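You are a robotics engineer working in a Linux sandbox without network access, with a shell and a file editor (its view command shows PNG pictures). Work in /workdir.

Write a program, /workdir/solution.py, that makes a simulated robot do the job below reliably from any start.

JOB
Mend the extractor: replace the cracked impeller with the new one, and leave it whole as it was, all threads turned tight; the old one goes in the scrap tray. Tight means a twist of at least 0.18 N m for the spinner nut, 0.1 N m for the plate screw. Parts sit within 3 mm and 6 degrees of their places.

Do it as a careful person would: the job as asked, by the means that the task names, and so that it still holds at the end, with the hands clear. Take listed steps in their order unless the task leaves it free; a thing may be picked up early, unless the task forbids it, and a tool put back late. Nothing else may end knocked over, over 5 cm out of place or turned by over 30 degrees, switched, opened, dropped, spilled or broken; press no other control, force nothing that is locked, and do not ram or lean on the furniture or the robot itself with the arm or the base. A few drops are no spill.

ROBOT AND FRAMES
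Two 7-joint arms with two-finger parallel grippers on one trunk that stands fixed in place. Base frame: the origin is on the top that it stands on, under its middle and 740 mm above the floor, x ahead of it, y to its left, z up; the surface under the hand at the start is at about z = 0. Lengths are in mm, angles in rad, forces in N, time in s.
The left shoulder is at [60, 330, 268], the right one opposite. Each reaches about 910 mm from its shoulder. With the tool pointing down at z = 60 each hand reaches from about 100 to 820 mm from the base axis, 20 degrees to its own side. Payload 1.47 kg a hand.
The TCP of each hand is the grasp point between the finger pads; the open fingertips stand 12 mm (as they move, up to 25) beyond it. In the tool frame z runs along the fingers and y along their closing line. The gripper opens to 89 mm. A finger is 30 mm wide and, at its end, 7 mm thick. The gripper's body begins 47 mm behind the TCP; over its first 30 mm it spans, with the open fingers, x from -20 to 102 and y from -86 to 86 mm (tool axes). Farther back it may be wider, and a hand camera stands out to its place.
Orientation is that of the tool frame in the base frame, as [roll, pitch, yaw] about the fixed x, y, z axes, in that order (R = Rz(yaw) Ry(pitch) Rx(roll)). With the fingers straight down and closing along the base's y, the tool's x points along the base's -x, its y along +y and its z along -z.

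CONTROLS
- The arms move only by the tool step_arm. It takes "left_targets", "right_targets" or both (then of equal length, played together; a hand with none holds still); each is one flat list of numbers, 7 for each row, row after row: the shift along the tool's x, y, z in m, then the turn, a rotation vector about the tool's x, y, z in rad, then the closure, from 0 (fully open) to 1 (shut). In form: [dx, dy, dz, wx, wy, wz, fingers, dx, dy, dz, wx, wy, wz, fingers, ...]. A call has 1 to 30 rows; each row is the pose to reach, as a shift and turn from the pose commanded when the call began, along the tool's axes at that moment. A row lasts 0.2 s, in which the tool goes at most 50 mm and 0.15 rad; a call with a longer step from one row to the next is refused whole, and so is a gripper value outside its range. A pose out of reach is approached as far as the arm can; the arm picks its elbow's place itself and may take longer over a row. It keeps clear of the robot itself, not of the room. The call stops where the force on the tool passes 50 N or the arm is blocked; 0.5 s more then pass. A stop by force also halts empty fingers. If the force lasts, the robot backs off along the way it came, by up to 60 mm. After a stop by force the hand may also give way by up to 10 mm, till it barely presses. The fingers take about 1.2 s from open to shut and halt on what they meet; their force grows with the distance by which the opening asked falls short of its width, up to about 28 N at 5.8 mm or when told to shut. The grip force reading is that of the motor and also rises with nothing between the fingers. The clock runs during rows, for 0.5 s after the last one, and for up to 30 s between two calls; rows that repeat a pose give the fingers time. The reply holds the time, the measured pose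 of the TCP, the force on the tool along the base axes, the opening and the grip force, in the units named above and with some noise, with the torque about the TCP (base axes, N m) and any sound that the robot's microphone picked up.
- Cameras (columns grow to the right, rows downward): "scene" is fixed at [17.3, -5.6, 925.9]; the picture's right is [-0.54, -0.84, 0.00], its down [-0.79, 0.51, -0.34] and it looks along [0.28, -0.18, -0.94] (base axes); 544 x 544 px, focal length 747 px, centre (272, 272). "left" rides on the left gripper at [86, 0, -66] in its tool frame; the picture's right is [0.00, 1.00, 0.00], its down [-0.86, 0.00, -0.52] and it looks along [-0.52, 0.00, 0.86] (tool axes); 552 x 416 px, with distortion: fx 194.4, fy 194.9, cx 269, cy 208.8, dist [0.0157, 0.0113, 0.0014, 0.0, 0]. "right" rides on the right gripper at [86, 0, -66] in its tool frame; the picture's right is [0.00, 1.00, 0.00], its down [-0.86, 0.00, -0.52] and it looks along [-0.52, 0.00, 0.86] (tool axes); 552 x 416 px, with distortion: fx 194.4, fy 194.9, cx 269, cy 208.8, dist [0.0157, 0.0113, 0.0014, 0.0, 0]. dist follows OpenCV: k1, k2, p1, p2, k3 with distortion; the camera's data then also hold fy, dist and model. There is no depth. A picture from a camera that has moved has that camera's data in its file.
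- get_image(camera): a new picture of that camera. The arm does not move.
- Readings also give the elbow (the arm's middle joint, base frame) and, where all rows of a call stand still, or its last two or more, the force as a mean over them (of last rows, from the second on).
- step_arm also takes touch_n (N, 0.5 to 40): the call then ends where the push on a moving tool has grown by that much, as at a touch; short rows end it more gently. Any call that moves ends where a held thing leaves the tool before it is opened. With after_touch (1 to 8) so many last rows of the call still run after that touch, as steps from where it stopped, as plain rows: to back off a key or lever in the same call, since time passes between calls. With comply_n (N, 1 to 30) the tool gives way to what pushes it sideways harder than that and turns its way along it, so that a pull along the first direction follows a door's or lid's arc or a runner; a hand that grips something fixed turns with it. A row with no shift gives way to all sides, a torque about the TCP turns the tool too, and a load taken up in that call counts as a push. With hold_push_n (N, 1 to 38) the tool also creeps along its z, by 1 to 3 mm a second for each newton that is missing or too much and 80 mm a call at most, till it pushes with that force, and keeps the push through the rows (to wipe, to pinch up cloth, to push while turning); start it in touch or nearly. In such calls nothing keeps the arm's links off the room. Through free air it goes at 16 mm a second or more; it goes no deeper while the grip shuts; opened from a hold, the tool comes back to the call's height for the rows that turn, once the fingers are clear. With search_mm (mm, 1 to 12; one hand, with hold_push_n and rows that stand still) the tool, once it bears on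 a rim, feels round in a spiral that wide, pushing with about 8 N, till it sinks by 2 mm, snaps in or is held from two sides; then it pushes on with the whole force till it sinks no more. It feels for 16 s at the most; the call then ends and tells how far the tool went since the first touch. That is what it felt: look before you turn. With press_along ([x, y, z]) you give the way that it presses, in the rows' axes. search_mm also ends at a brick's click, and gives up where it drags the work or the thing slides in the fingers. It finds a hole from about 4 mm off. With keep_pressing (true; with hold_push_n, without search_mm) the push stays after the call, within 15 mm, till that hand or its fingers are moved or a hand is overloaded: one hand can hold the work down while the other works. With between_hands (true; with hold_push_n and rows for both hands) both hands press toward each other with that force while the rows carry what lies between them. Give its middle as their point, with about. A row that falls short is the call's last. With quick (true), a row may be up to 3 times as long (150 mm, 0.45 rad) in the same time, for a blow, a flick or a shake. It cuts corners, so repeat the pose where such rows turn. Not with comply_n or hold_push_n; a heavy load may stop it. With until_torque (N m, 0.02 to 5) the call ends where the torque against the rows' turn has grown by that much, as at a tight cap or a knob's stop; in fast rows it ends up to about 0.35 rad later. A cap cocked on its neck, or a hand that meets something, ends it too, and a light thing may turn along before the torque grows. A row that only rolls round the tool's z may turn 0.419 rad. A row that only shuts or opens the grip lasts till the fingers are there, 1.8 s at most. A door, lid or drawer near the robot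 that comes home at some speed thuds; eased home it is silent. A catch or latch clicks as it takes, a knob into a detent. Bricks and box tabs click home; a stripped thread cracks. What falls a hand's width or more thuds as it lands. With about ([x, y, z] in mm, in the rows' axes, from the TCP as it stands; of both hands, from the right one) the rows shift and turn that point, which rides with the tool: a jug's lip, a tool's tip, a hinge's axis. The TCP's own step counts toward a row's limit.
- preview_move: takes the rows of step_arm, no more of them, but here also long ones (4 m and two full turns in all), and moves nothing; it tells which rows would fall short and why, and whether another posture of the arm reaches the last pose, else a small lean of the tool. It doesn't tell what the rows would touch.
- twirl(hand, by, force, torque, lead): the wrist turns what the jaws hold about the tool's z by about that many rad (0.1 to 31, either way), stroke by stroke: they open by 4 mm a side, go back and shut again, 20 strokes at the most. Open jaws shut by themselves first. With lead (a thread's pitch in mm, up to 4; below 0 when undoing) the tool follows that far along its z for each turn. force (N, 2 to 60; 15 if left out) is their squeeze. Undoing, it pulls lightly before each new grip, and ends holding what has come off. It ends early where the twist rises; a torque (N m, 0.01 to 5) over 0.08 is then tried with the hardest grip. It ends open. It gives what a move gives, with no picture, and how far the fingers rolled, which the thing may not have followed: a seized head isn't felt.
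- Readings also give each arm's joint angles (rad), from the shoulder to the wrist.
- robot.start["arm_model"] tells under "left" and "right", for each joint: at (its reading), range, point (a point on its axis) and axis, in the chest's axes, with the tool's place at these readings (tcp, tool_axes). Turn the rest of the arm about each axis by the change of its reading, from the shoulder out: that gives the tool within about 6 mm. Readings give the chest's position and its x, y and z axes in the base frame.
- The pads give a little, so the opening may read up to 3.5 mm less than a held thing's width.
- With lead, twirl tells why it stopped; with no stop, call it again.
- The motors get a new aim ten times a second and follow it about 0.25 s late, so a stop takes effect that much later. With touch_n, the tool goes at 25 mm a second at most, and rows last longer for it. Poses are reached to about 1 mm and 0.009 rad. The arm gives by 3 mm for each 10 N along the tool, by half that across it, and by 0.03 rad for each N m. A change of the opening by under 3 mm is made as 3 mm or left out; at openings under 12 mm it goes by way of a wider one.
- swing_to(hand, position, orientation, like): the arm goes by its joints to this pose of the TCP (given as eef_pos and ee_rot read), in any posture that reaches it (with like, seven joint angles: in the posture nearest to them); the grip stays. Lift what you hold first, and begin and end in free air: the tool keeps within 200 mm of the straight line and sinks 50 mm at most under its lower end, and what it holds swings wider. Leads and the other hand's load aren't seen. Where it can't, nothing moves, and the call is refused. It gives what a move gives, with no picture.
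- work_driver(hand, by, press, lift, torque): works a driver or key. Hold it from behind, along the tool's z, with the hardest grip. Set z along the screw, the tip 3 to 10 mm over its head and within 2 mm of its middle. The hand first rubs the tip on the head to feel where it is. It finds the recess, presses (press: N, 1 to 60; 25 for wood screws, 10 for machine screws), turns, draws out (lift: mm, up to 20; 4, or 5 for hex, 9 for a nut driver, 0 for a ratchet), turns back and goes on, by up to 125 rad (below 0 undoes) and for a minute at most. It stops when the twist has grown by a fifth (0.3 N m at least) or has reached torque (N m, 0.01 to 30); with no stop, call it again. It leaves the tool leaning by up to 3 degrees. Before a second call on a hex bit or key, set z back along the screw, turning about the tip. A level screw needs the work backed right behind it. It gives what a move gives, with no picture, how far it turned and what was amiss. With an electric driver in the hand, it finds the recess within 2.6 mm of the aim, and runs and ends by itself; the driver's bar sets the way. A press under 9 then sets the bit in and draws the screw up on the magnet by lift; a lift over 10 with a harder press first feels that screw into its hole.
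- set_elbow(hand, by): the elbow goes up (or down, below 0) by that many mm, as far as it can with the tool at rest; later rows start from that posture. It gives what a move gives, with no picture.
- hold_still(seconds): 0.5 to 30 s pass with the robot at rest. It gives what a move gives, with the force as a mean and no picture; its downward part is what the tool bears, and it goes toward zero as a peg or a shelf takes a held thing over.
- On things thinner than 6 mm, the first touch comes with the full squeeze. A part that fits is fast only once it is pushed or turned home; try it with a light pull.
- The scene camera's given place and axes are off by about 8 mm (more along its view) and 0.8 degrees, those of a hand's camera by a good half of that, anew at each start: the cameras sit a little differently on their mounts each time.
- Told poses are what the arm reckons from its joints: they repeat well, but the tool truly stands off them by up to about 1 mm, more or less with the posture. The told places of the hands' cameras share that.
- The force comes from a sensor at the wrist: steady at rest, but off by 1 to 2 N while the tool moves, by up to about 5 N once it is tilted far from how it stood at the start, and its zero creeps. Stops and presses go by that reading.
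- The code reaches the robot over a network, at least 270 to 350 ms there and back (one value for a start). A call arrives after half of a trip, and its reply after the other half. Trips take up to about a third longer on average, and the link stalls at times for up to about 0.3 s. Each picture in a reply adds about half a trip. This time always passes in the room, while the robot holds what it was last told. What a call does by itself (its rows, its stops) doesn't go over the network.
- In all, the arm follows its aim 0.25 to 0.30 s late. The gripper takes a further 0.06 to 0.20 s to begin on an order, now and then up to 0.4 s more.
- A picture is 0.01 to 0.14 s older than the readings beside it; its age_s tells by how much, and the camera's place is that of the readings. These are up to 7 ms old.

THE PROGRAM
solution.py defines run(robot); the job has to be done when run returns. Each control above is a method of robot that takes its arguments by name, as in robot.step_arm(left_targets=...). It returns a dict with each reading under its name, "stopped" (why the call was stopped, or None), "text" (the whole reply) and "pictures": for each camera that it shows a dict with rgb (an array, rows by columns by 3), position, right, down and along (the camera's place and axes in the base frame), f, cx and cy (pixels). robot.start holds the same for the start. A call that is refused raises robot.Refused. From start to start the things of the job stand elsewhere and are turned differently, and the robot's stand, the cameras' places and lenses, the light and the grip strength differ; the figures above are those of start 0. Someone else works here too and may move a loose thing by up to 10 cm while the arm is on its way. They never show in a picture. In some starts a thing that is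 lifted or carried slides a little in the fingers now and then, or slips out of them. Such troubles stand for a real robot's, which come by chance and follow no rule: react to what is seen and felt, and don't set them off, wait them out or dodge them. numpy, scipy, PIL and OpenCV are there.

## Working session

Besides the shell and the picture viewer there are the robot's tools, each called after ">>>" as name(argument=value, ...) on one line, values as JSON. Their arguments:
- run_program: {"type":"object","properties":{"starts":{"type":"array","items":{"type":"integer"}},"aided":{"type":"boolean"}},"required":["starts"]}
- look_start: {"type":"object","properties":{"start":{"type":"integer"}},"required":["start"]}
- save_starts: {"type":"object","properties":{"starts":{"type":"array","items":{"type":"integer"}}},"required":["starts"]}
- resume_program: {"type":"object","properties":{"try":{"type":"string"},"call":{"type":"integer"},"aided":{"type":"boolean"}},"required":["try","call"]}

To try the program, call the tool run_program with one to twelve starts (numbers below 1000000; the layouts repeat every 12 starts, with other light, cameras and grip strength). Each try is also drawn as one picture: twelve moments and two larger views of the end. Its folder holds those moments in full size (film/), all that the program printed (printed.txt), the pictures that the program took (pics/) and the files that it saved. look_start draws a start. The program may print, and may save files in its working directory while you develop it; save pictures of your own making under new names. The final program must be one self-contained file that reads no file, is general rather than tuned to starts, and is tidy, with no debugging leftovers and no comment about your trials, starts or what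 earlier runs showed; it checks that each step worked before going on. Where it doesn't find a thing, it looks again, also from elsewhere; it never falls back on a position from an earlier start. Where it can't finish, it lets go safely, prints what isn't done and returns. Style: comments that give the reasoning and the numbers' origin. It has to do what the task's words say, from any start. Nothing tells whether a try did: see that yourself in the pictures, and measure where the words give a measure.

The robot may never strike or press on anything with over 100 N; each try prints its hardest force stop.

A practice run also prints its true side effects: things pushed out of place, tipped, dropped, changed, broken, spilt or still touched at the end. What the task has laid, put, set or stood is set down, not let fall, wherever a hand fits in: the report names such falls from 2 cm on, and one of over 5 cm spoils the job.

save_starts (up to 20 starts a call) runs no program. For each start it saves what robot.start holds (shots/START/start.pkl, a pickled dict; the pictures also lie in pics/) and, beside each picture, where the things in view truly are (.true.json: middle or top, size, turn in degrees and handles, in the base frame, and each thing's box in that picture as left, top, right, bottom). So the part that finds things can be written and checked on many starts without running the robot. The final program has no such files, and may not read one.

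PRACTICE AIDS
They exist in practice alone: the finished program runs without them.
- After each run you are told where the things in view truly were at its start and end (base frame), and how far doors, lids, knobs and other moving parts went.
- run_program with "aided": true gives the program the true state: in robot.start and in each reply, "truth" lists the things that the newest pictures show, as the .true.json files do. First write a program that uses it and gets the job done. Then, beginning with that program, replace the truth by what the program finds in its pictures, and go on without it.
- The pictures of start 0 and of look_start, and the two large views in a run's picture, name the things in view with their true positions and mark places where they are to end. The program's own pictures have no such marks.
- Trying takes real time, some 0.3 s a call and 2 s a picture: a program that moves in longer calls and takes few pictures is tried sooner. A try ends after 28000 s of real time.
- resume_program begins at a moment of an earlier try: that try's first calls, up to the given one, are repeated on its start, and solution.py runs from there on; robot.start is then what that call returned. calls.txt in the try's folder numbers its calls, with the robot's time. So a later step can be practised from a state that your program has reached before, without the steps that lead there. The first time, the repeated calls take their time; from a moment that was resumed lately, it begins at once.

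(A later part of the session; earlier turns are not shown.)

```bash
cd /workdir; ls; wc -l src/*; cat src/g_job.py
```

```text
build.sh
dev
lay.py
log.txt
m6l.npy
m6r.npy
m_scene.png
mont.py
p.sh
pics
runs
shots
solution.py
src
start0
t.py
tab.py
v1.png
v2.png
   98 src/a_geo.py
  300 src/b_see.py
   49 src/c_parts.py
  286 src/d_room.py
  158 src/e_arm.py
  280 src/f_hands.py
  719 src/g_job.py
 1890 total
# ---------------------------------------------------------------------------------- the job

STROKE_OPENING = 40.0  # the fingers between two strokes on the nut, 6 mm off it on each side


class Job(Hands):
    """The steps of the repair. Each can be tried again after it went wrong part of the way."""

    def __init__(self, robot):
        super().__init__(robot)
        self.levels = [SCREW_IN, SCREW_IN]  # how high each screw stands
        self.turns = [0.0, 0.0]  # how far each has been undone
        self.tight = [True, True]
        self.caught = [False, False]  # whether it may hang by the very start of its thread
        self.slid = np.zeros(6)  # how far the fan was slid to make room
        self.driver_turn = 0.0  # the hand's yaw on the driver, from the stand's
        self.barred = None  # (arm, part) where that arm found no way to the part's place

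    # ------------------------------------------------------------------------------ getting to know the table

    def survey(self):
        """Finds everything from above, then calibrates both cameras on the grille."""
        views = {arm: [] for arm in self.arms}
        order = sorted(self.arms, key=lambda arm: abs(arm.aim[1]))
        for arm in order:
            arm.move(at_height(arm.aim, max(arm.aim[2], 330)))  # over the driver and the easel
        for turn in (0.0, 0.8, -0.8):
            for arm in order:
                for y, yaw in ((110, 0.15), (330, -0.45)):
                    if self.travel(arm, pose((300, y * arm.side), 390, (yaw + turn) * arm.side), OPEN, alone=False):
                        views[arm].append(arm.look())
            everything = sum(views.values(), [])
            fan, score = search(everything, self.grille, self.grille.home, MAP[0, 0] / 2 + MAP[-1, -1] / 2, (330, 640))
            self.stand.pose, votes = find_stand(everything, self.stand)
            scores = [score]
            for part in (self.new, self.tray):
                part.pose, score = search(everything, part, 0, MAP[0, 0] / 2 + MAP[-1, -1] / 2, (330, 640))
                scores.append(score)
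            if min(scores) > 0.35 and votes > 0.9:
                break
        else:
            raise Trouble("the fan, the new impeller, the tray or the driver is not to be seen")
        self.housing.pose = at_height(fan, 0)
        self.room.survey(everything)
        for arm in order[::-1]:
            views[arm] += self.calibrate(arm, views[arm])
        everything = sum(views.values(), [])
        self.housing.pose = find_spout(everything, self.housing.pose)
        for part in (self.new, self.tray, self.stand):
            part.pose, _ = fit(everything, part, part.pose)
        self.room.survey(everything)

    def calibrate(self, arm, earlier):
        """Fits the camera's mounting to pictures of the grille from several sides and heights.

        The earlier pictures were taken from far to its side, and so fix the camera's turn about the tool.
        """
        views, far, seems_at, last = [], [], [], self.grille.at
        for turn, z in ((0.0, 300), (1.7, 240), (0.6, 150), (-0.6, 150), (-1.7, 240)):
            for ahead in (0, 50, 100):  # farther out, where the mast or an arm's base is near
                goal = pose(last[:2] + [ahead, 0], z, arm.azimuth(last) + turn)
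                if self.room.clearance(arm, goal, OPEN)[0] > 12 and self.travel(arm, goal):
                    views.append(arm.look())
                    if z > 200:  # closer up, a camera's error is enough to take one louvre for the next
                        at, share = seeming_pose(views[-1], self.grille, last, 25 if far else 130)
                        if share > 0.8:
                            far.append(views[-1])
                            seems_at.append(at)
                            last = at_height(at, last[2])
                    break
        share = 0
        if len(far) > 1:
            last, _ = fit(far, self.grille, last, seems_at=seems_at)
            last, share = fit(views, self.grille, last, reach=4, seems_at=[last] * len(views))
        if share < 0.8:
            raise Trouble(f"the {arm.name} camera's pictures of the grille don't agree")
        last, _ = fit(views + earlier, self.grille, last, reach=3, seems_at=[last] * len(views + earlier))
        self.housing.pose = at_height(last, 0)
        return views

    # ------------------------------------------------------------------------------ planning

    def swings(self, arm, held, axis, heights):
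        """Ranges of yaw, of three, two and one quarter turns, in which the arm can turn a load at that axis."""
        yaws = arm.azimuth(axis) + np.arange(-16, 17) * QUARTER / 8
        grip = inverse(held)
        room = np.min([self.room.clearance(arm, [compose(pose(axis, z, yaw), grip) for yaw in yaws], STROKE_OPENING,
                                           self.housing.pose) for z in heights], 0)
        for quarters in (3, 2, 1):
            worst = ndimage.minimum_filter1d(room, 8 * quarters + 1, mode="constant", cval=-np.inf)
            best = np.argmax(np.minimum(worst, 30) - 0.1 * np.abs(yaws - yaws[16]))
            if worst[best] > 12:
                yield yaws[best - 4 * quarters], yaws[best + 4 * quarters]

    def driver_choices(self):
        """Ways to grip the driver with which both screws can be turned by half a turn or more at a stroke.

        The hand leans away from its own shoulder where the stand is close to it.
        """
        found = []
        for arm in self.arms:
            for lean in (0.0, 0.15, 0.3, 0.45):
                held = inverse(pose((0, 0), self.driver.grip_height, 0, (lean, 0)))
                swing = min(np.ptp(next(self.swings(arm, held, place(self.housing.pose, (*screw, 0)), (SCREW_IN, CARRY)), 0))
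                            for screw in SCREWS)
                if swing > 3:
                    found += [(merit + 4 * swing - 40 * lean - 8 * (lean > 0), arm, tool) for tool, room, merit
                              in zip(*self.grips(arm, self.driver, self.driver.at, lean)) if room > 5]
        return best_first(found)

    def presses(self, arm, tool):
        """Poses in which the other hand can hold the spout down while this one grips the grille there."""
        found = []
        outward = self.housing.pose[3] + QUARTER
        tip = place(self.housing.pose, (SPOUT[0], SPOUT[1], SPOUT_TOP))
        for lean in (0.4, 0.55):
            for turn in (-2.2, -QUARTER, -0.95, 0.95, QUARTER, 2.2):
                corner = (7 * abs(np.sin(turn)) + 13 * abs(np.cos(turn))) * np.sin(lean)  # it touches first
                press = pose(tip, tip[2] + corner, arm.other.unwound(tip, outward + turn), lean * heading(outward))
                press[:3] = place(press, (0, 0, finger_reach(0)))
                poses = [press, compose(press, pose((0, 0), HOVER, 0))]
                room = min(self.room.clearance(arm.other, poses, 0, self.housing.pose,
                                               (tool + [0, 0, up, 0, 0, 0], self.grille.grip_width)).min() for up in (0, 25))
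                if room > 5:
                    found.append((min(room, 25) - 3 * abs(press[3] - arm.other.azimuth(tip)) - 20 * lean, press))
        return sorted(found, key=lambda way: -way[0])

    def grille_choices(self):
        """Grips on the grille that leave the other hand a way to the spout.

        Fingers that close along the spout's line are best at keeping the fan from tipping.
        """
        found, arms = [], [arm for arm in self.arms if self.can_park(arm, self.grille)]
        for rank, (arm, tool) in enumerate(self.choices(self.grille, leans=[0.0])):
            for merit, press in self.presses(arm, tool)[:1] if arm in arms else []:
                found.append((merit - 2 * rank + 15 * abs(np.cos(tool[3] - self.housing.pose[3])), arm, tool, press))
        for arm, tool, press in best_first(found):
            above = compose(press, pose((0, 0), HOVER, 0))
            if any(self.room.routes(arm.other, arm.other.rest, above, OPEN, (tool, self.grille.grip_width))):
                yield arm, tool

    def workable(self, at):
        """Whether the grille and the screws can be reached with the fan at that pose."""
        real, self.housing.pose = self.housing.pose, at
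        fine = bool(self.driver_choices()) and any(self.grille_choices())
        self.housing.pose = real
        return fine

    # ------------------------------------------------------------------------------ the fan as a whole

    def slide_fan(self, way):
        """Slides the closed fan over the table by the grille's boss."""
        def end(_):
            return at_height(self.housing.pose + way[-1], self.grille.home)

        arm = self.fetch(self.grille, lambda: self.choices(self.grille, end, (0.0, 0.2, 0.3, 0.4)))
        start = self.housing.pose
        try:
            arm.play(polyline(arm.aim + way, 5), touch_n=15)  # it slides with 5 N
        finally:
            self.housing.pose = pose(arm.load_pose(), 0, start[3])
            self.slid[:2] += (self.housing.pose - start)[:2]
            self.release(arm)
        expected = self.housing.pose
        self.locate(arm, self.housing)
        self.slid[:2] += (self.housing.pose - expected)[:2]

    def make_room(self):
        """Where the fan stands too close to the robot, slides it to the nearest spot with room to spare."""
        for _ in range(3):
            for way in self.room.slides(self.housing, 11):
                spare = 8 if len(way) > 1 else 2  # a slide ends some mm off
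                ends = [self.housing.pose + way[-1] + pose(spare * heading(k * QUARTER), 0, 0) for k in range(4)]
                if not np.any(way[-1] % 20) and all(map(self.workable, ends)):
                    break
            else:
                raise Trouble("there is no room to work on the fan")
            if len(way) == 1:
                return
            self.slide_fan(way)
        raise Trouble("the fan doesn't slide to where there is room")

    def restore_fan(self):
        if np.linalg.norm(self.slid) > 12:
            way = min(self.room.slides(self.housing, 4), key=lambda way: np.linalg.norm(way[-1] + self.slid))
            if len(way) > 1:
                self.slide_fan(way)
        if np.linalg.norm(self.slid) > 30:
            raise Trouble("the fan is not back where it stood")

    # ------------------------------------------------------------------------------ the grille

    def take_off_grille(self):
        """The catch can hold more than the fan weighs, so the other hand holds the spout down."""
        if not self.closed:
            return self.put_aside(self.grille)
        self.make_room()
        arm = self.fetch(self.grille, self.grille_choices)
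        holder, start = arm.other, arm.aim
        for _, press in self.presses(arm, arm.aim)[:4]:
            above = compose(press, pose((0, 0), HOVER, 0))
            if self.travel(holder, above, 0, [press], alone=False):
                break
        else:
            raise Trouble("the other hand doesn't get to the spout")
        if not holder.move(compose(press, pose((0, 0), -6, 0)), 5, touch_n=4) or abs(holder.aim[2] - press[2]) > 5:
            raise Trouble("the other hand missed the spout")
        holder.wait(4, hold_push_n=15)
        idle = arm.push
        for _ in range(10):
            arm.rise(3, 1.5)
            if "pop" in arm.reply["text"] or (arm.pose[2] > start[2] + 5 and idle - arm.push < 3):
                self.closed = False
                break
        else:
            arm.move(start, 3)
        holder.move(above, 8)
        if self.closed:
            raise Trouble("the grille doesn't come off")
        self.retire(holder)
        self.lift(arm)
        self.park(arm)

    def put_aside(self, part):
        """Takes a part that is free off the fan."""
        if not part.aside:
            arms = [arm for arm in self.arms if self.can_park(arm, part)]
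            arm = self.fetch(part, lambda: (way for way in self.choices(part) if way[0] in arms))
            self.lift(arm, CARRY + 8)  # the screws hang out below the plate
            self.park(arm)

    def put_on_grille(self):
        if self.closed:
            return
        arm, at = self.bring_square(self.grille)
        self.check_load(arm)
        self.seat(arm, at, RIM + 4, 6)
        for force in (3, 3, 12, 22, 32, 38):
            if force == 3:
                self.wiggle(arm, 1.2, 0.014)
            else:
                arm.wait(8, hold_push_n=force)
            if "snap" in arm.reply["text"]:
                break
        else:
            arm.move(arm.pose, 2)
            raise Trouble("the grille doesn't snap in")
        arm.move(arm.pose, 2)
        self.closed = True
        self.release(arm)

    def bring_square(self, part):
        """Brings the plate or grille over the housing, which is measured first: they will hide it."""
        def choices():
            return self.choices(part, lambda _: at_height(self.housing.pose, part.home))

        for arm, tool in islice(choices(), 4):
            over = compose(at_height(self.housing.pose, part.home), compose(inverse(part.at), tool))
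            if self.travel(arm, pose(over, 140, arm.unwound(over, over[3])), OPEN):
                self.locate(arm, self.housing)
                break
        arm = self.fetch(part, choices)
        self.lift(arm)
        at = self.bring_handily(arm, at_height(self.housing.pose, part.home))
        if at is None:
            raise Trouble(f"there is no way to the housing with the {part.name}")
        return arm, at

    # ------------------------------------------------------------------------------ threads

    def begin_strokes(self, arm, axis, heights, undo):
        """Carries the load over the axis, to the start of the widest stroke there is room for."""
        for swing in self.swings(arm, arm.held, axis, heights):
            start, end = swing if undo else swing[::-1]
            stroke = arm.carrying(line(pose(axis, heights[0], start), pose(axis, heights[0], end), turn=QUARTER))
            if self.travel(arm, arm.carrying(pose(axis, CARRY, start)), then=stroke):
                return start, end
        raise Trouble(f"there is no room to turn the {arm.load.name}")

    def tighten(self, arm, end, step, press, torque):
        """Turns the load clockwise toward the yaw end; tells whether the twist reached that torque twice in a row.

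        Only a twist that is felt on the move counts: at rest the fan creeps round and takes it off.
        """
        def bites(yaw, step):
            return arm.roll(yaw, step, hold_push_n=press, until_torque=max(torque - arm.twist, torque / 2))
< truncated lines 315-438 >
...(end - start) / (2 * np.pi), False
        for stroke in range(int((SCREW_TURNS + 2.5) / abs(turn))):
            level = self.levels[k]
            self.enter_recess(arm, axis, level, undo)
            if undo:  # from 0.3 N m on the fan turns along, which only the first loosening may take
                self.tight[k] = False
                bites = arm.roll(end, 0.4, hold_push_n=7, until_torque=0.15 if level > SCREW_IN + 2 else 0.5)
            else:  # fast rows overshoot, so they are kept for where the screw is far from home
                near = level + SCREW_PITCH * turn < SCREW_IN + 1
                bites = self.tighten(arm, end, 0.12 if near else 0.4, 9, 0.16)
            tip = arm.load_pose()[2]
            top = tip > SCREW_OUT - 1.5
            lost = stroke > 0 and abs(tip - np.clip(level + SCREW_PITCH * turn, SCREW_IN, SCREW_OUT)) > 1.5
            if not lost:
                self.levels[k] = np.clip(tip, SCREW_IN, SCREW_OUT)
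                # The count of turns has to agree with the height, but a free screw rises no further.
                shown, turns = (tip - SCREW_IN) / SCREW_PITCH, self.turns[k] + (arm.load_yaw - start) / (2 * np.pi)
                self.turns[k] = np.clip(turns, shown - 0.6, np.inf if top else shown + 0.7)
                self.tight[k] = not undo and bites and tip < SCREW_IN + 1.2
                self.caught[k] = undo and bites and top
                done = self.turns[k] >= SCREW_TURNS and not self.caught[k] if undo else self.tight[k]
            if bites and top and not undo:  # it went in askew
                arm.roll(start, 0.2, hold_push_n=4, until_torque=0.15)
            self.leave_recess(arm, axis, level)
            if lost or done or bites:
                break
            arm.roll(start, 0.4)
        arm.move(arm.carrying(pose(axis, CARRY, arm.load_yaw)), 2)
        return done

    def nut_holds(self, arm):
        """Whether the nut is on its thread: a pull of 2 mm then takes about 5 N."""
        start = arm.pose
        arm.play([at_height(arm.aim, start[2] + up) for up in (0, 1, 2.2, 2.2, 2.2)])
        holds = arm.pose[2] < start[2] + 1.2
        if holds:
            arm.move(at_height(arm.aim, start[2]))
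        return holds

    def regrip_nut(self, arm, axis, yaw):
        arm.grip(STROKE_OPENING)
        arm.held = inverse(pose((0, 0), self.nut.grip_height, 0))
        arm.move(arm.carrying(pose(axis, self.nut.seat[2], arm.load_yaw)))
        arm.roll(yaw, 0.4)
        arm.tare()
        arm.grip(0)
        if abs(arm.width - self.nut.grip_width) > 3:
            raise Trouble("the fingers lost the nut")

    def nut_swing(self, arm):
        held = inverse(pose((0, 0), self.nut.grip_height, 0))
        return next(self.swings(arm, held, self.housing.pose, (self.nut.home, CARRY)), None)

    def grip_nut(self):
        """Grips the nut on its shaft at the start of an undoing stroke; returns the arm and that stroke's yaws."""
        def choices():
            ways = best_first([(np.ptp(swing) - arm.radius(self.housing.pose) / 1000, arm, swing)
                               for arm in self.arms for swing in [self.nut_swing(arm)] if swing])
            height = self.nut.seat[2] + self.nut.grip_height
            return [(arm, pose(self.housing.pose, height, swing[0])) for arm, swing in ways]

        arm = self.fetch(self.nut, choices)
        swing = self.nut_swing(arm)
        if swing is None:
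            raise Trouble("there is no room to turn the nut")
        return arm, swing

    def take_off_nut(self):
        nut = self.nut
        if not self.nut_on:
            return self.put_aside(nut)
        arm, (start, end) = self.grip_nut()
        axis, climb = self.housing.pose, NUT_PITCH * (end - start) / (2 * np.pi)
        # The push keeps the fan from turning along while the nut breaks loose.
        arm.wait(3, hold_push_n=12)
        arm.roll(start + 0.7, 0.07, hold_push_n=12)
        arm.move(at_height(arm.aim, arm.pose[2]))
        for _ in range(int(NUT_PITCH * (NUT_TURNS + 3) / climb)):
            arm.roll(end, 0.4, climb)
            nut.seat[2] = min(nut.seat[2] + climb, nut.home + NUT_PITCH * NUT_TURNS)
            if not self.nut_holds(arm):
                self.nut_on = False
                self.lift(arm)
                return self.park(arm)
            self.regrip_nut(arm, axis, start)
        raise Trouble("the spinner nut doesn't come off")

    def start_nut(self):
        """Brings the nut to the shaft and turns it till its thread has caught; returns as grip_nut does."""
        nut = self.nut

        def choices():
            ways = self.choices(nut, lambda _: at_height(self.housing.pose, nut.home))
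            return (way for way in ways if self.nut_swing(way[0]))

        arm = self.fetch(nut, choices)
        self.lift(arm)
        for _ in range(3):
            start, end = self.begin_strokes(arm, self.housing.pose, (nut.home, CARRY), False)
            self.locate(arm, self.housing)
            if self.over(arm, self.housing.pose, CARRY):
                break
        self.check_load(arm)
        axis, nut.seat[2] = self.housing.pose, nut.home + NUT_PITCH * NUT_TURNS
        for radius in (0, 1.0, 1.8, 2.6):
            arm.align(arm.carrying(pose(axis, SHAFT_TOP + 4, start)))
            self.lower(arm, pose(axis, nut.seat[2], start))
            if radius:
                self.wiggle(arm, radius)
            arm.roll(end, 0.3, hold_push_n=4, until_torque=0.25)
            if self.nut_holds(arm):
                nut.seat[2] += NUT_PITCH * (end - start) / (2 * np.pi)
                self.nut_on = True
                return arm, self.nut_swing(arm) or (end, start)
            arm.rise(SHAFT_TOP + 4 - arm.load_pose()[2], 3)
            arm.roll(start, 0.4)
        raise Trouble("the spinner nut doesn't catch its thread")

    def put_on_nut(self):
        nut = self.nut
        arm, (end, start) = self.grip_nut() if self.nut_on else self.start_nut()
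        axis, climb = self.housing.pose, NUT_PITCH * (end - start) / (2 * np.pi)
        for _ in range(int(NUT_PITCH * (NUT_TURNS + 2) / -climb)):
            self.regrip_nut(arm, axis, start)
            near = nut.seat[2] + climb < nut.home + 0.6 * NUT_PITCH
            tight = self.tighten(arm, end, 0.1 if near else 0.4, 10, 0.22)
            nut.seat[2] = max(nut.seat[2] + NUT_PITCH * (arm.load_yaw - start) / (2 * np.pi), nut.home)
            arm.move(at_height(arm.aim, arm.pose[2]))
            if tight:
                self.release(arm)
                if nut.seat[2] < nut.home + 2 * NUT_PITCH:
                    return
                self.take_off_nut()
                raise Trouble("the spinner nut binds before it is down")
        raise Trouble("the spinner nut doesn't go tight")

    # ------------------------------------------------------------------------------ plate and impellers

    def take_off_plate(self):
        self.turn_screws(undo=True)
        try:
            self.put_aside(self.plate)
        except Stuck:  # a screw still holds by its last turn
            self.caught = [True, True]
            raise

    def dip_plate(self, arm):
        """Lowers the plate till the screws' tips are 3 mm inside their bosses; tells whether it got there.

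        It goes by the mm, for a stop by touch would jerk it back. Where it bears on the rim, it is led
        along a spiral, by which the arm's spring sets it in by 2 mm and no further.
        """
        angles, spirals = np.linspace(0, 5 * np.pi, 28), [3.0, 2.2, 1.5]
        spiral = np.zeros((28, 6))
        spiral[:, :2], spiral[:, 3] = heading(angles).T, 0.01 * np.sin(3 * angles)
        for _ in range(24):
            left = arm.load_pose()[2] - SCREWS_LAND - 1.2
            if left < 0.3:
                return True
            if arm.push < 2:
                arm.rise(-np.clip(left, 0.5, 1))
            elif spirals:
                radii = np.linspace(spirals.pop(), 0, 28)[:, None]
                arm.play(polyline([arm.aim, *arm.carrying(compose(arm.aim, arm.held) + radii * spiral)], turn=0.14))
            else:
                break
        return False

    def screws_stray(self, arm, hanging):
        """By how many pixels the screws' heads lie off where they belong, given a picture of them hanging free."""
        view, risen = arm.look(), [0, 0, max(SCREWS_LAND - arm.load_pose()[2], 0)]
        heads = [place(arm.held, ring(4.7, 7, screw)[0]) for screw in SCREWS]
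        return max(drift(hanging, place(hanging.tool, head), view, place(view.tool, head) + risen) for head in heads)

    def put_on_plate(self):
        """A screw may land beside its hole, and would topple as the plate goes on down; its head shows that early."""
        if self.plate.pose is None:
            return
        arm, at = self.bring_square(self.plate)
        for _ in range(12):
            hanging = self.check_load(arm)
            arm.align(arm.carrying(at_height(at, RIM + 2.5)))
            if self.dip_plate(arm):
                at = pose(arm.load_pose(), at[2], arm.load_pose()[3])  # the rim has centred it
                if self.screws_stray(arm, hanging) < 2.2:  # a screw that has missed is 3 pixels off or more
                    for radius in (0.3, 0.6, 1.0, 1.0):
                        if arm.load_pose()[2] > at[2] + 1.2:
                            self.wiggle(arm, radius, 0.01)
                    if arm.load_pose()[2] < at[2] + 2 and self.screws_stray(arm, hanging) < 4.5:
                        return self.release(arm)
            arm.rise(RIM + 6 - arm.load_pose()[2], 1, touch_n=20)  # a screw that has landed clings with 7 N
        raise Trouble("the plate and its screws don't go into their places")

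    def tray_spot(self, arm):
        """The place in the tray that lies handiest for the arm, 10 mm or more from the tray's walls."""
        spots = place(self.tray.pose, [(x, y, 0) for x in (0, -18, 18) for y in (0, -8, 8)])
        return pose(min(spots, key=lambda spot: abs(arm.radius(spot) - HANDY)), TRAY_FLOOR, 0)

    def bring_round(self, part, target, end):
        """Fetches an impeller and brings it over the pose end(arm) in the tray or housing, which is then measured."""
        def choices():
            return (way for way in self.choices(part, end) if self.barred != (way[0], part))

        if not any(choices()):  # no one grip will do at both ends, so it is set down between the arms
            arm = self.fetch(part, lambda: self.choices(part, leans=(0.0, 0.2, 0.4) if part.aside else (0.0, 0.2)))
            self.lift(arm)
            self.park(arm, pose((HANDY, 0), 0, 0))
            self.barred = self.barred if any(choices()) else None
        arm = self.fetch(part, choices)
        self.lift(arm)
        for _ in range(3):
            at = self.bring_handily(arm, end(arm))
            if at is None:
                self.barred = arm, part
                raise Trouble(f"there is no way to the {target.name} with the {part.name}")
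            self.locate(arm, target)
            if self.over(arm, end(arm), CARRY):
                self.check_load(arm, exact=target is self.housing)
                return arm, pose(end(arm), at[2], at[3])
        raise Trouble(f"the {target.name} doesn't stay in one place")

    def scrap_old(self):
        arm, at = self.bring_round(self.old, self.tray, self.tray_spot)
        arm.move(arm.carrying(at_height(at, 45)), 12)
        if self.lower(arm, at) > 6:
            raise Trouble("the old impeller doesn't go down into the tray")
        self.release(arm, TRAY_FLOOR)

    def put_in_new(self):
        arm, at = self.bring_round(self.new, self.housing, lambda _: at_height(self.housing.pose, self.new.home))
        self.seat(arm, at, RIM + 4, 4)
        self.release(arm)

    # ------------------------------------------------------------------------------ the whole

    def free_hands(self):
        """After a trouble: puts away what is held and takes both hands back to their rests."""
        for arm in self.arms:
            arm.move(arm.pose)
        for arm in self.arms:
            part = arm.load
            if part is None:
                if arm.aim[2] < 200:
                    arm.rise(HOVER, 10)
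            elif abs(arm.width - part.grip_width) > 4:
                self.fallen, arm.load = (arm, part, arm.load_pose()), None
                arm.grip(part.opening)
                arm.rise(HOVER + 20, 10)
            elif part is self.driver:
                arm.rise(max(POST_TOP + 15 - arm.load_pose()[2], 1), 3)
                self.stow_driver(arm)
            elif self.fastened(part):
                self.release(arm)
            else:
                self.lift(arm)
                self.park(arm)
        if self.fallen:
            self.find_fallen(*self.fallen)
            self.fallen = None
        for arm in sorted(self.arms, key=lambda arm: -np.hypot(*arm.aim[4:])):  # a leaning hand is the outer one
            self.retire(arm)

    def let_go(self):
        """The last resort: sets down what is still held right where it is."""
        for arm in self.arms:
            if arm.load:
                self.lower(arm, pose((0, 0), 0, 0))
                self.release(arm, 0)

    def steps(self):
        return [("finding the things", self.survey),
                ("taking off the grille", self.take_off_grille),
                ("undoing the plate screws", lambda: self.turn_screws(undo=True)),
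                ("taking off the plate", self.take_off_plate),
                ("taking off the spinner nut", self.take_off_nut),
                ("putting the cracked impeller in the tray", self.scrap_old),
                ("putting in the new impeller", self.put_in_new),
                ("tightening the spinner nut", self.put_on_nut),
                ("putting on the plate", self.put_on_plate),
                ("tightening the plate screws", lambda: self.turn_screws(undo=False)),
                ("snapping on the grille", self.put_on_grille),
                ("sliding the fan back", self.restore_fan),
                ("taking the hands clear", self.free_hands)]

    def works(self, name, step):
        try:
            step()
        except (Trouble, self.arms[0].robot.Refused) as trouble:
            print(f"While {name}: {trouble}.")
            return False
        return True

    def attempt(self, name, step):
        for _ in range(6):
            if self.works(name, step):
                return True
            if not any(self.works("freeing the hands", self.free_hands) for _ in range(3)):
                self.works("letting go", self.let_go)
                break
        return False


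def run(robot):
    job = Job(robot)
    steps = job.steps()
    for done, (name, step) in enumerate(steps):
        if not job.attempt(name, step):
            print("Not done: " + "; ".join(name for name, _ in steps[done:]) + ".")
            return
    print("The new impeller is in, the extractor is whole, and the cracked impeller is in the tray.")
```

```bash
cd /workdir; sed -n 312,440p src/g_job.py
```

```text
    def gauge_driver(self, arm, mark, at, beside):
        """Stands the driver's tip beside a mark, and measures both in one picture; returns the mark's pose.

        The touch gives the tip's height, which the camera can hardly tell from its place.
        """
        self.check_load(arm)
        arm.move(arm.carrying(at_height(beside, beside[2] + 14)))
        self.lower(arm, at_height(beside, beside[2] - 6))
        arm.wait(4, hold_push_n=5)
        view, stands = arm.look(), arm.load_pose()
        arm.rise(16, 6)
        whole = Part("driver", 17, 205, QUARTER, self.driver.edges + TIP)
        tip, share = fit([view], whole, at_height(stands, beside[2]), np.array([4, 2, 0, 0.02, 0.04, 0.005]), 5)
        found, seen = fit([view], mark, at, np.array([1, 1, 1, 0, 0, 0]), 4)
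        if abs(stands[2] - beside[2]) > 8 or min(share, seen) < AGREE:
            raise Trouble(f"the driver's tip and the {mark.name} are not where they should be")
        arm.held = compose(inverse(view.tool), tip)
        return found

    def stow_driver(self, arm):
        def bore():
            at = self.driver.at
            return pose(at, at[2], arm.unwound(at, at[3] + self.driver_turn + aside))

        for _ in range(3):
            for aside in (0, 0.3, -0.3):
                if self.bring(arm, bore(), POST_TOP + 15):
                    break
            else:
                raise Trouble("there is no way back to the stand")
            self.locate(arm, self.stand)
            if self.over(arm, bore(), POST_TOP + 15):
                break
        mouth = at_height(bore(), POST_TOP)
        mouth[:2] = self.gauge_driver(arm, BORE_MOUTH, mouth, compose(mouth, pose((0, 10), 0, 0)))[:2]
        self.seat(arm, at_height(mouth, POST_TOP - 15), POST_TOP + 4)
        # The bore is long and close, so it takes some force to set a leaning driver upright.
        for radius in (0, 2, 4):
            if radius:
                self.wiggle(arm, radius, force=6)
            if self.lower(arm, at_height(mouth, self.driver.home), 10) < 6:
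                return self.release(arm)
        raise Trouble("the driver sticks in its stand")

    def turn_screws(self, undo):
        todo = [k for k in (0, 1) if (self.turns[k] < SCREW_TURNS or self.caught[k] if undo else not self.tight[k])]
        if todo:
            arm = self.take_driver()
            for k in todo:
                if not any(self.turn_screw(arm, k, undo) for _ in range(5)):
                    raise Trouble("a plate screw doesn't " + ("come out" if undo else "go tight"))
            self.stow_driver(arm)

    def aim_driver(self, arm, k, undo):
        """Sets the driver's tip over a screw; returns the screw's axis and the yaws at which a stroke starts and ends."""
        def spot(aside=0.0):
            return place(self.housing.pose, (SCREWS[k][0], SCREWS[k][1] + aside, 0))

        for _ in range(3):
            start, end = self.begin_strokes(arm, spot(), (SCREW_IN, CARRY), undo)
            self.locate(arm, self.housing)
            if self.over(arm, spot(), CARRY):
                break
        aside = 18 * np.sign(np.sin(self.housing.pose[3] - start) + 1e-9)  # the shaft mustn't hide the screw
        axis = self.gauge_driver(arm, SCREW_HEAD, pose(spot(), self.levels[k], 0), pose(spot(aside), PLATE_TOP, start))
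        if np.linalg.norm(arm.held[:3]) > self.driver.grip_height + 17:  # the fingers are then on its cap
            raise Trouble("the driver has slid too far down the fingers")
        arm.align(arm.carrying(pose(axis, SCREW_OUT + SCREW_RECESS + 3, start)))
        return axis, start, end

    def enter_recess(self, arm, axis, level, undo):
        arm.tare()
        self.lower(arm, pose(axis, level, 0))
        arm.wait(2, hold_push_n=7)
        # A twist to and fro would make a free screw catch its thread and jam.
        free = level > SCREW_OUT - 1.5
        if arm.load_pose()[2] > level + 1.5 and not (free and undo):
            self.wiggle(arm, 1.0, 0 if free else 0.2, 4)

    def leave_recess(self, arm, axis, level):
        """Slowly, lest the tip take a free screw along."""
        arm.move(arm.carrying(pose(axis, max(arm.load_pose()[2], level) + SCREW_RECESS + 3, arm.load_yaw)), 2)

    def turn_screw(self, arm, k, undo):
        """Turns a screw free or tight; gives up where the tip's height shows that it left the recess or slid.

        Strokes of whole quarter turns keep the cross in line with its recess.
        """
        caught, self.caught[k] = self.caught[k], False
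        axis, start, end = self.aim_driver(arm, k, undo)
        if caught:  # a screw that has only just caught its thread jams, but runs true once it is further in
            arm.roll(min(start + np.pi, end), 0.4)
            self.enter_recess(arm, axis, self.levels[k], False)
            arm.roll(start, 0.2, hold_push_n=7, until_torque=0.15)
            self.turns[k] = SCREW_TURNS - 1.2
            self.leave_recess(arm, axis, self.levels[k])
            arm.roll(start, 0.4)
        turn, done = (end - start) / (2 * np.pi), False
        for stroke in range(int((SCREW_TURNS + 2.5) / abs(turn))):
            level = self.levels[k]
            self.enter_recess(arm, axis, level, undo)
            if undo:  # from 0.3 N m on the fan turns along, which only the first loosening may take
                self.tight[k] = False
                bites = arm.roll(end, 0.4, hold_push_n=7, until_torque=0.15 if level > SCREW_IN + 2 else 0.5)
            else:  # fast rows overshoot, so they are kept for where the screw is far from home
                near = level + SCREW_PITCH * turn < SCREW_IN + 1
                bites = self.tighten(arm, end, 0.12 if near else 0.4, 9, 0.16)
            tip = arm.load_pose()[2]
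            top = tip > SCREW_OUT - 1.5
            lost = stroke > 0 and abs(tip - np.clip(level + SCREW_PITCH * turn, SCREW_IN, SCREW_OUT)) > 1.5
            if not lost:
                self.levels[k] = np.clip(tip, SCREW_IN, SCREW_OUT)
                # The count of turns has to agree with the height, but a free screw rises no further.
                shown, turns = (tip - SCREW_IN) / SCREW_PITCH, self.turns[k] + (arm.load_yaw - start) / (2 * np.pi)
                self.turns[k] = np.clip(turns, shown - 0.6, np.inf if top else shown + 0.7)
                self.tight[k] = not undo and bites and tip < SCREW_IN + 1.2
                self.caught[k] = undo and bites and top
                done = self.turns[k] >= SCREW_TURNS and not self.caught[k] if undo else self.tight[k]
            if bites and top and not undo:  # it went in askew
                arm.roll(start, 0.2, hold_push_n=4, until_torque=0.15)
            self.leave_recess(arm, axis, level)
            if lost or done or bites:
                break
            arm.roll(start, 0.4)
        arm.move(arm.carrying(pose(axis, CARRY, arm.load_yaw)), 2)
        return done

    def nut_holds(self, arm):
```

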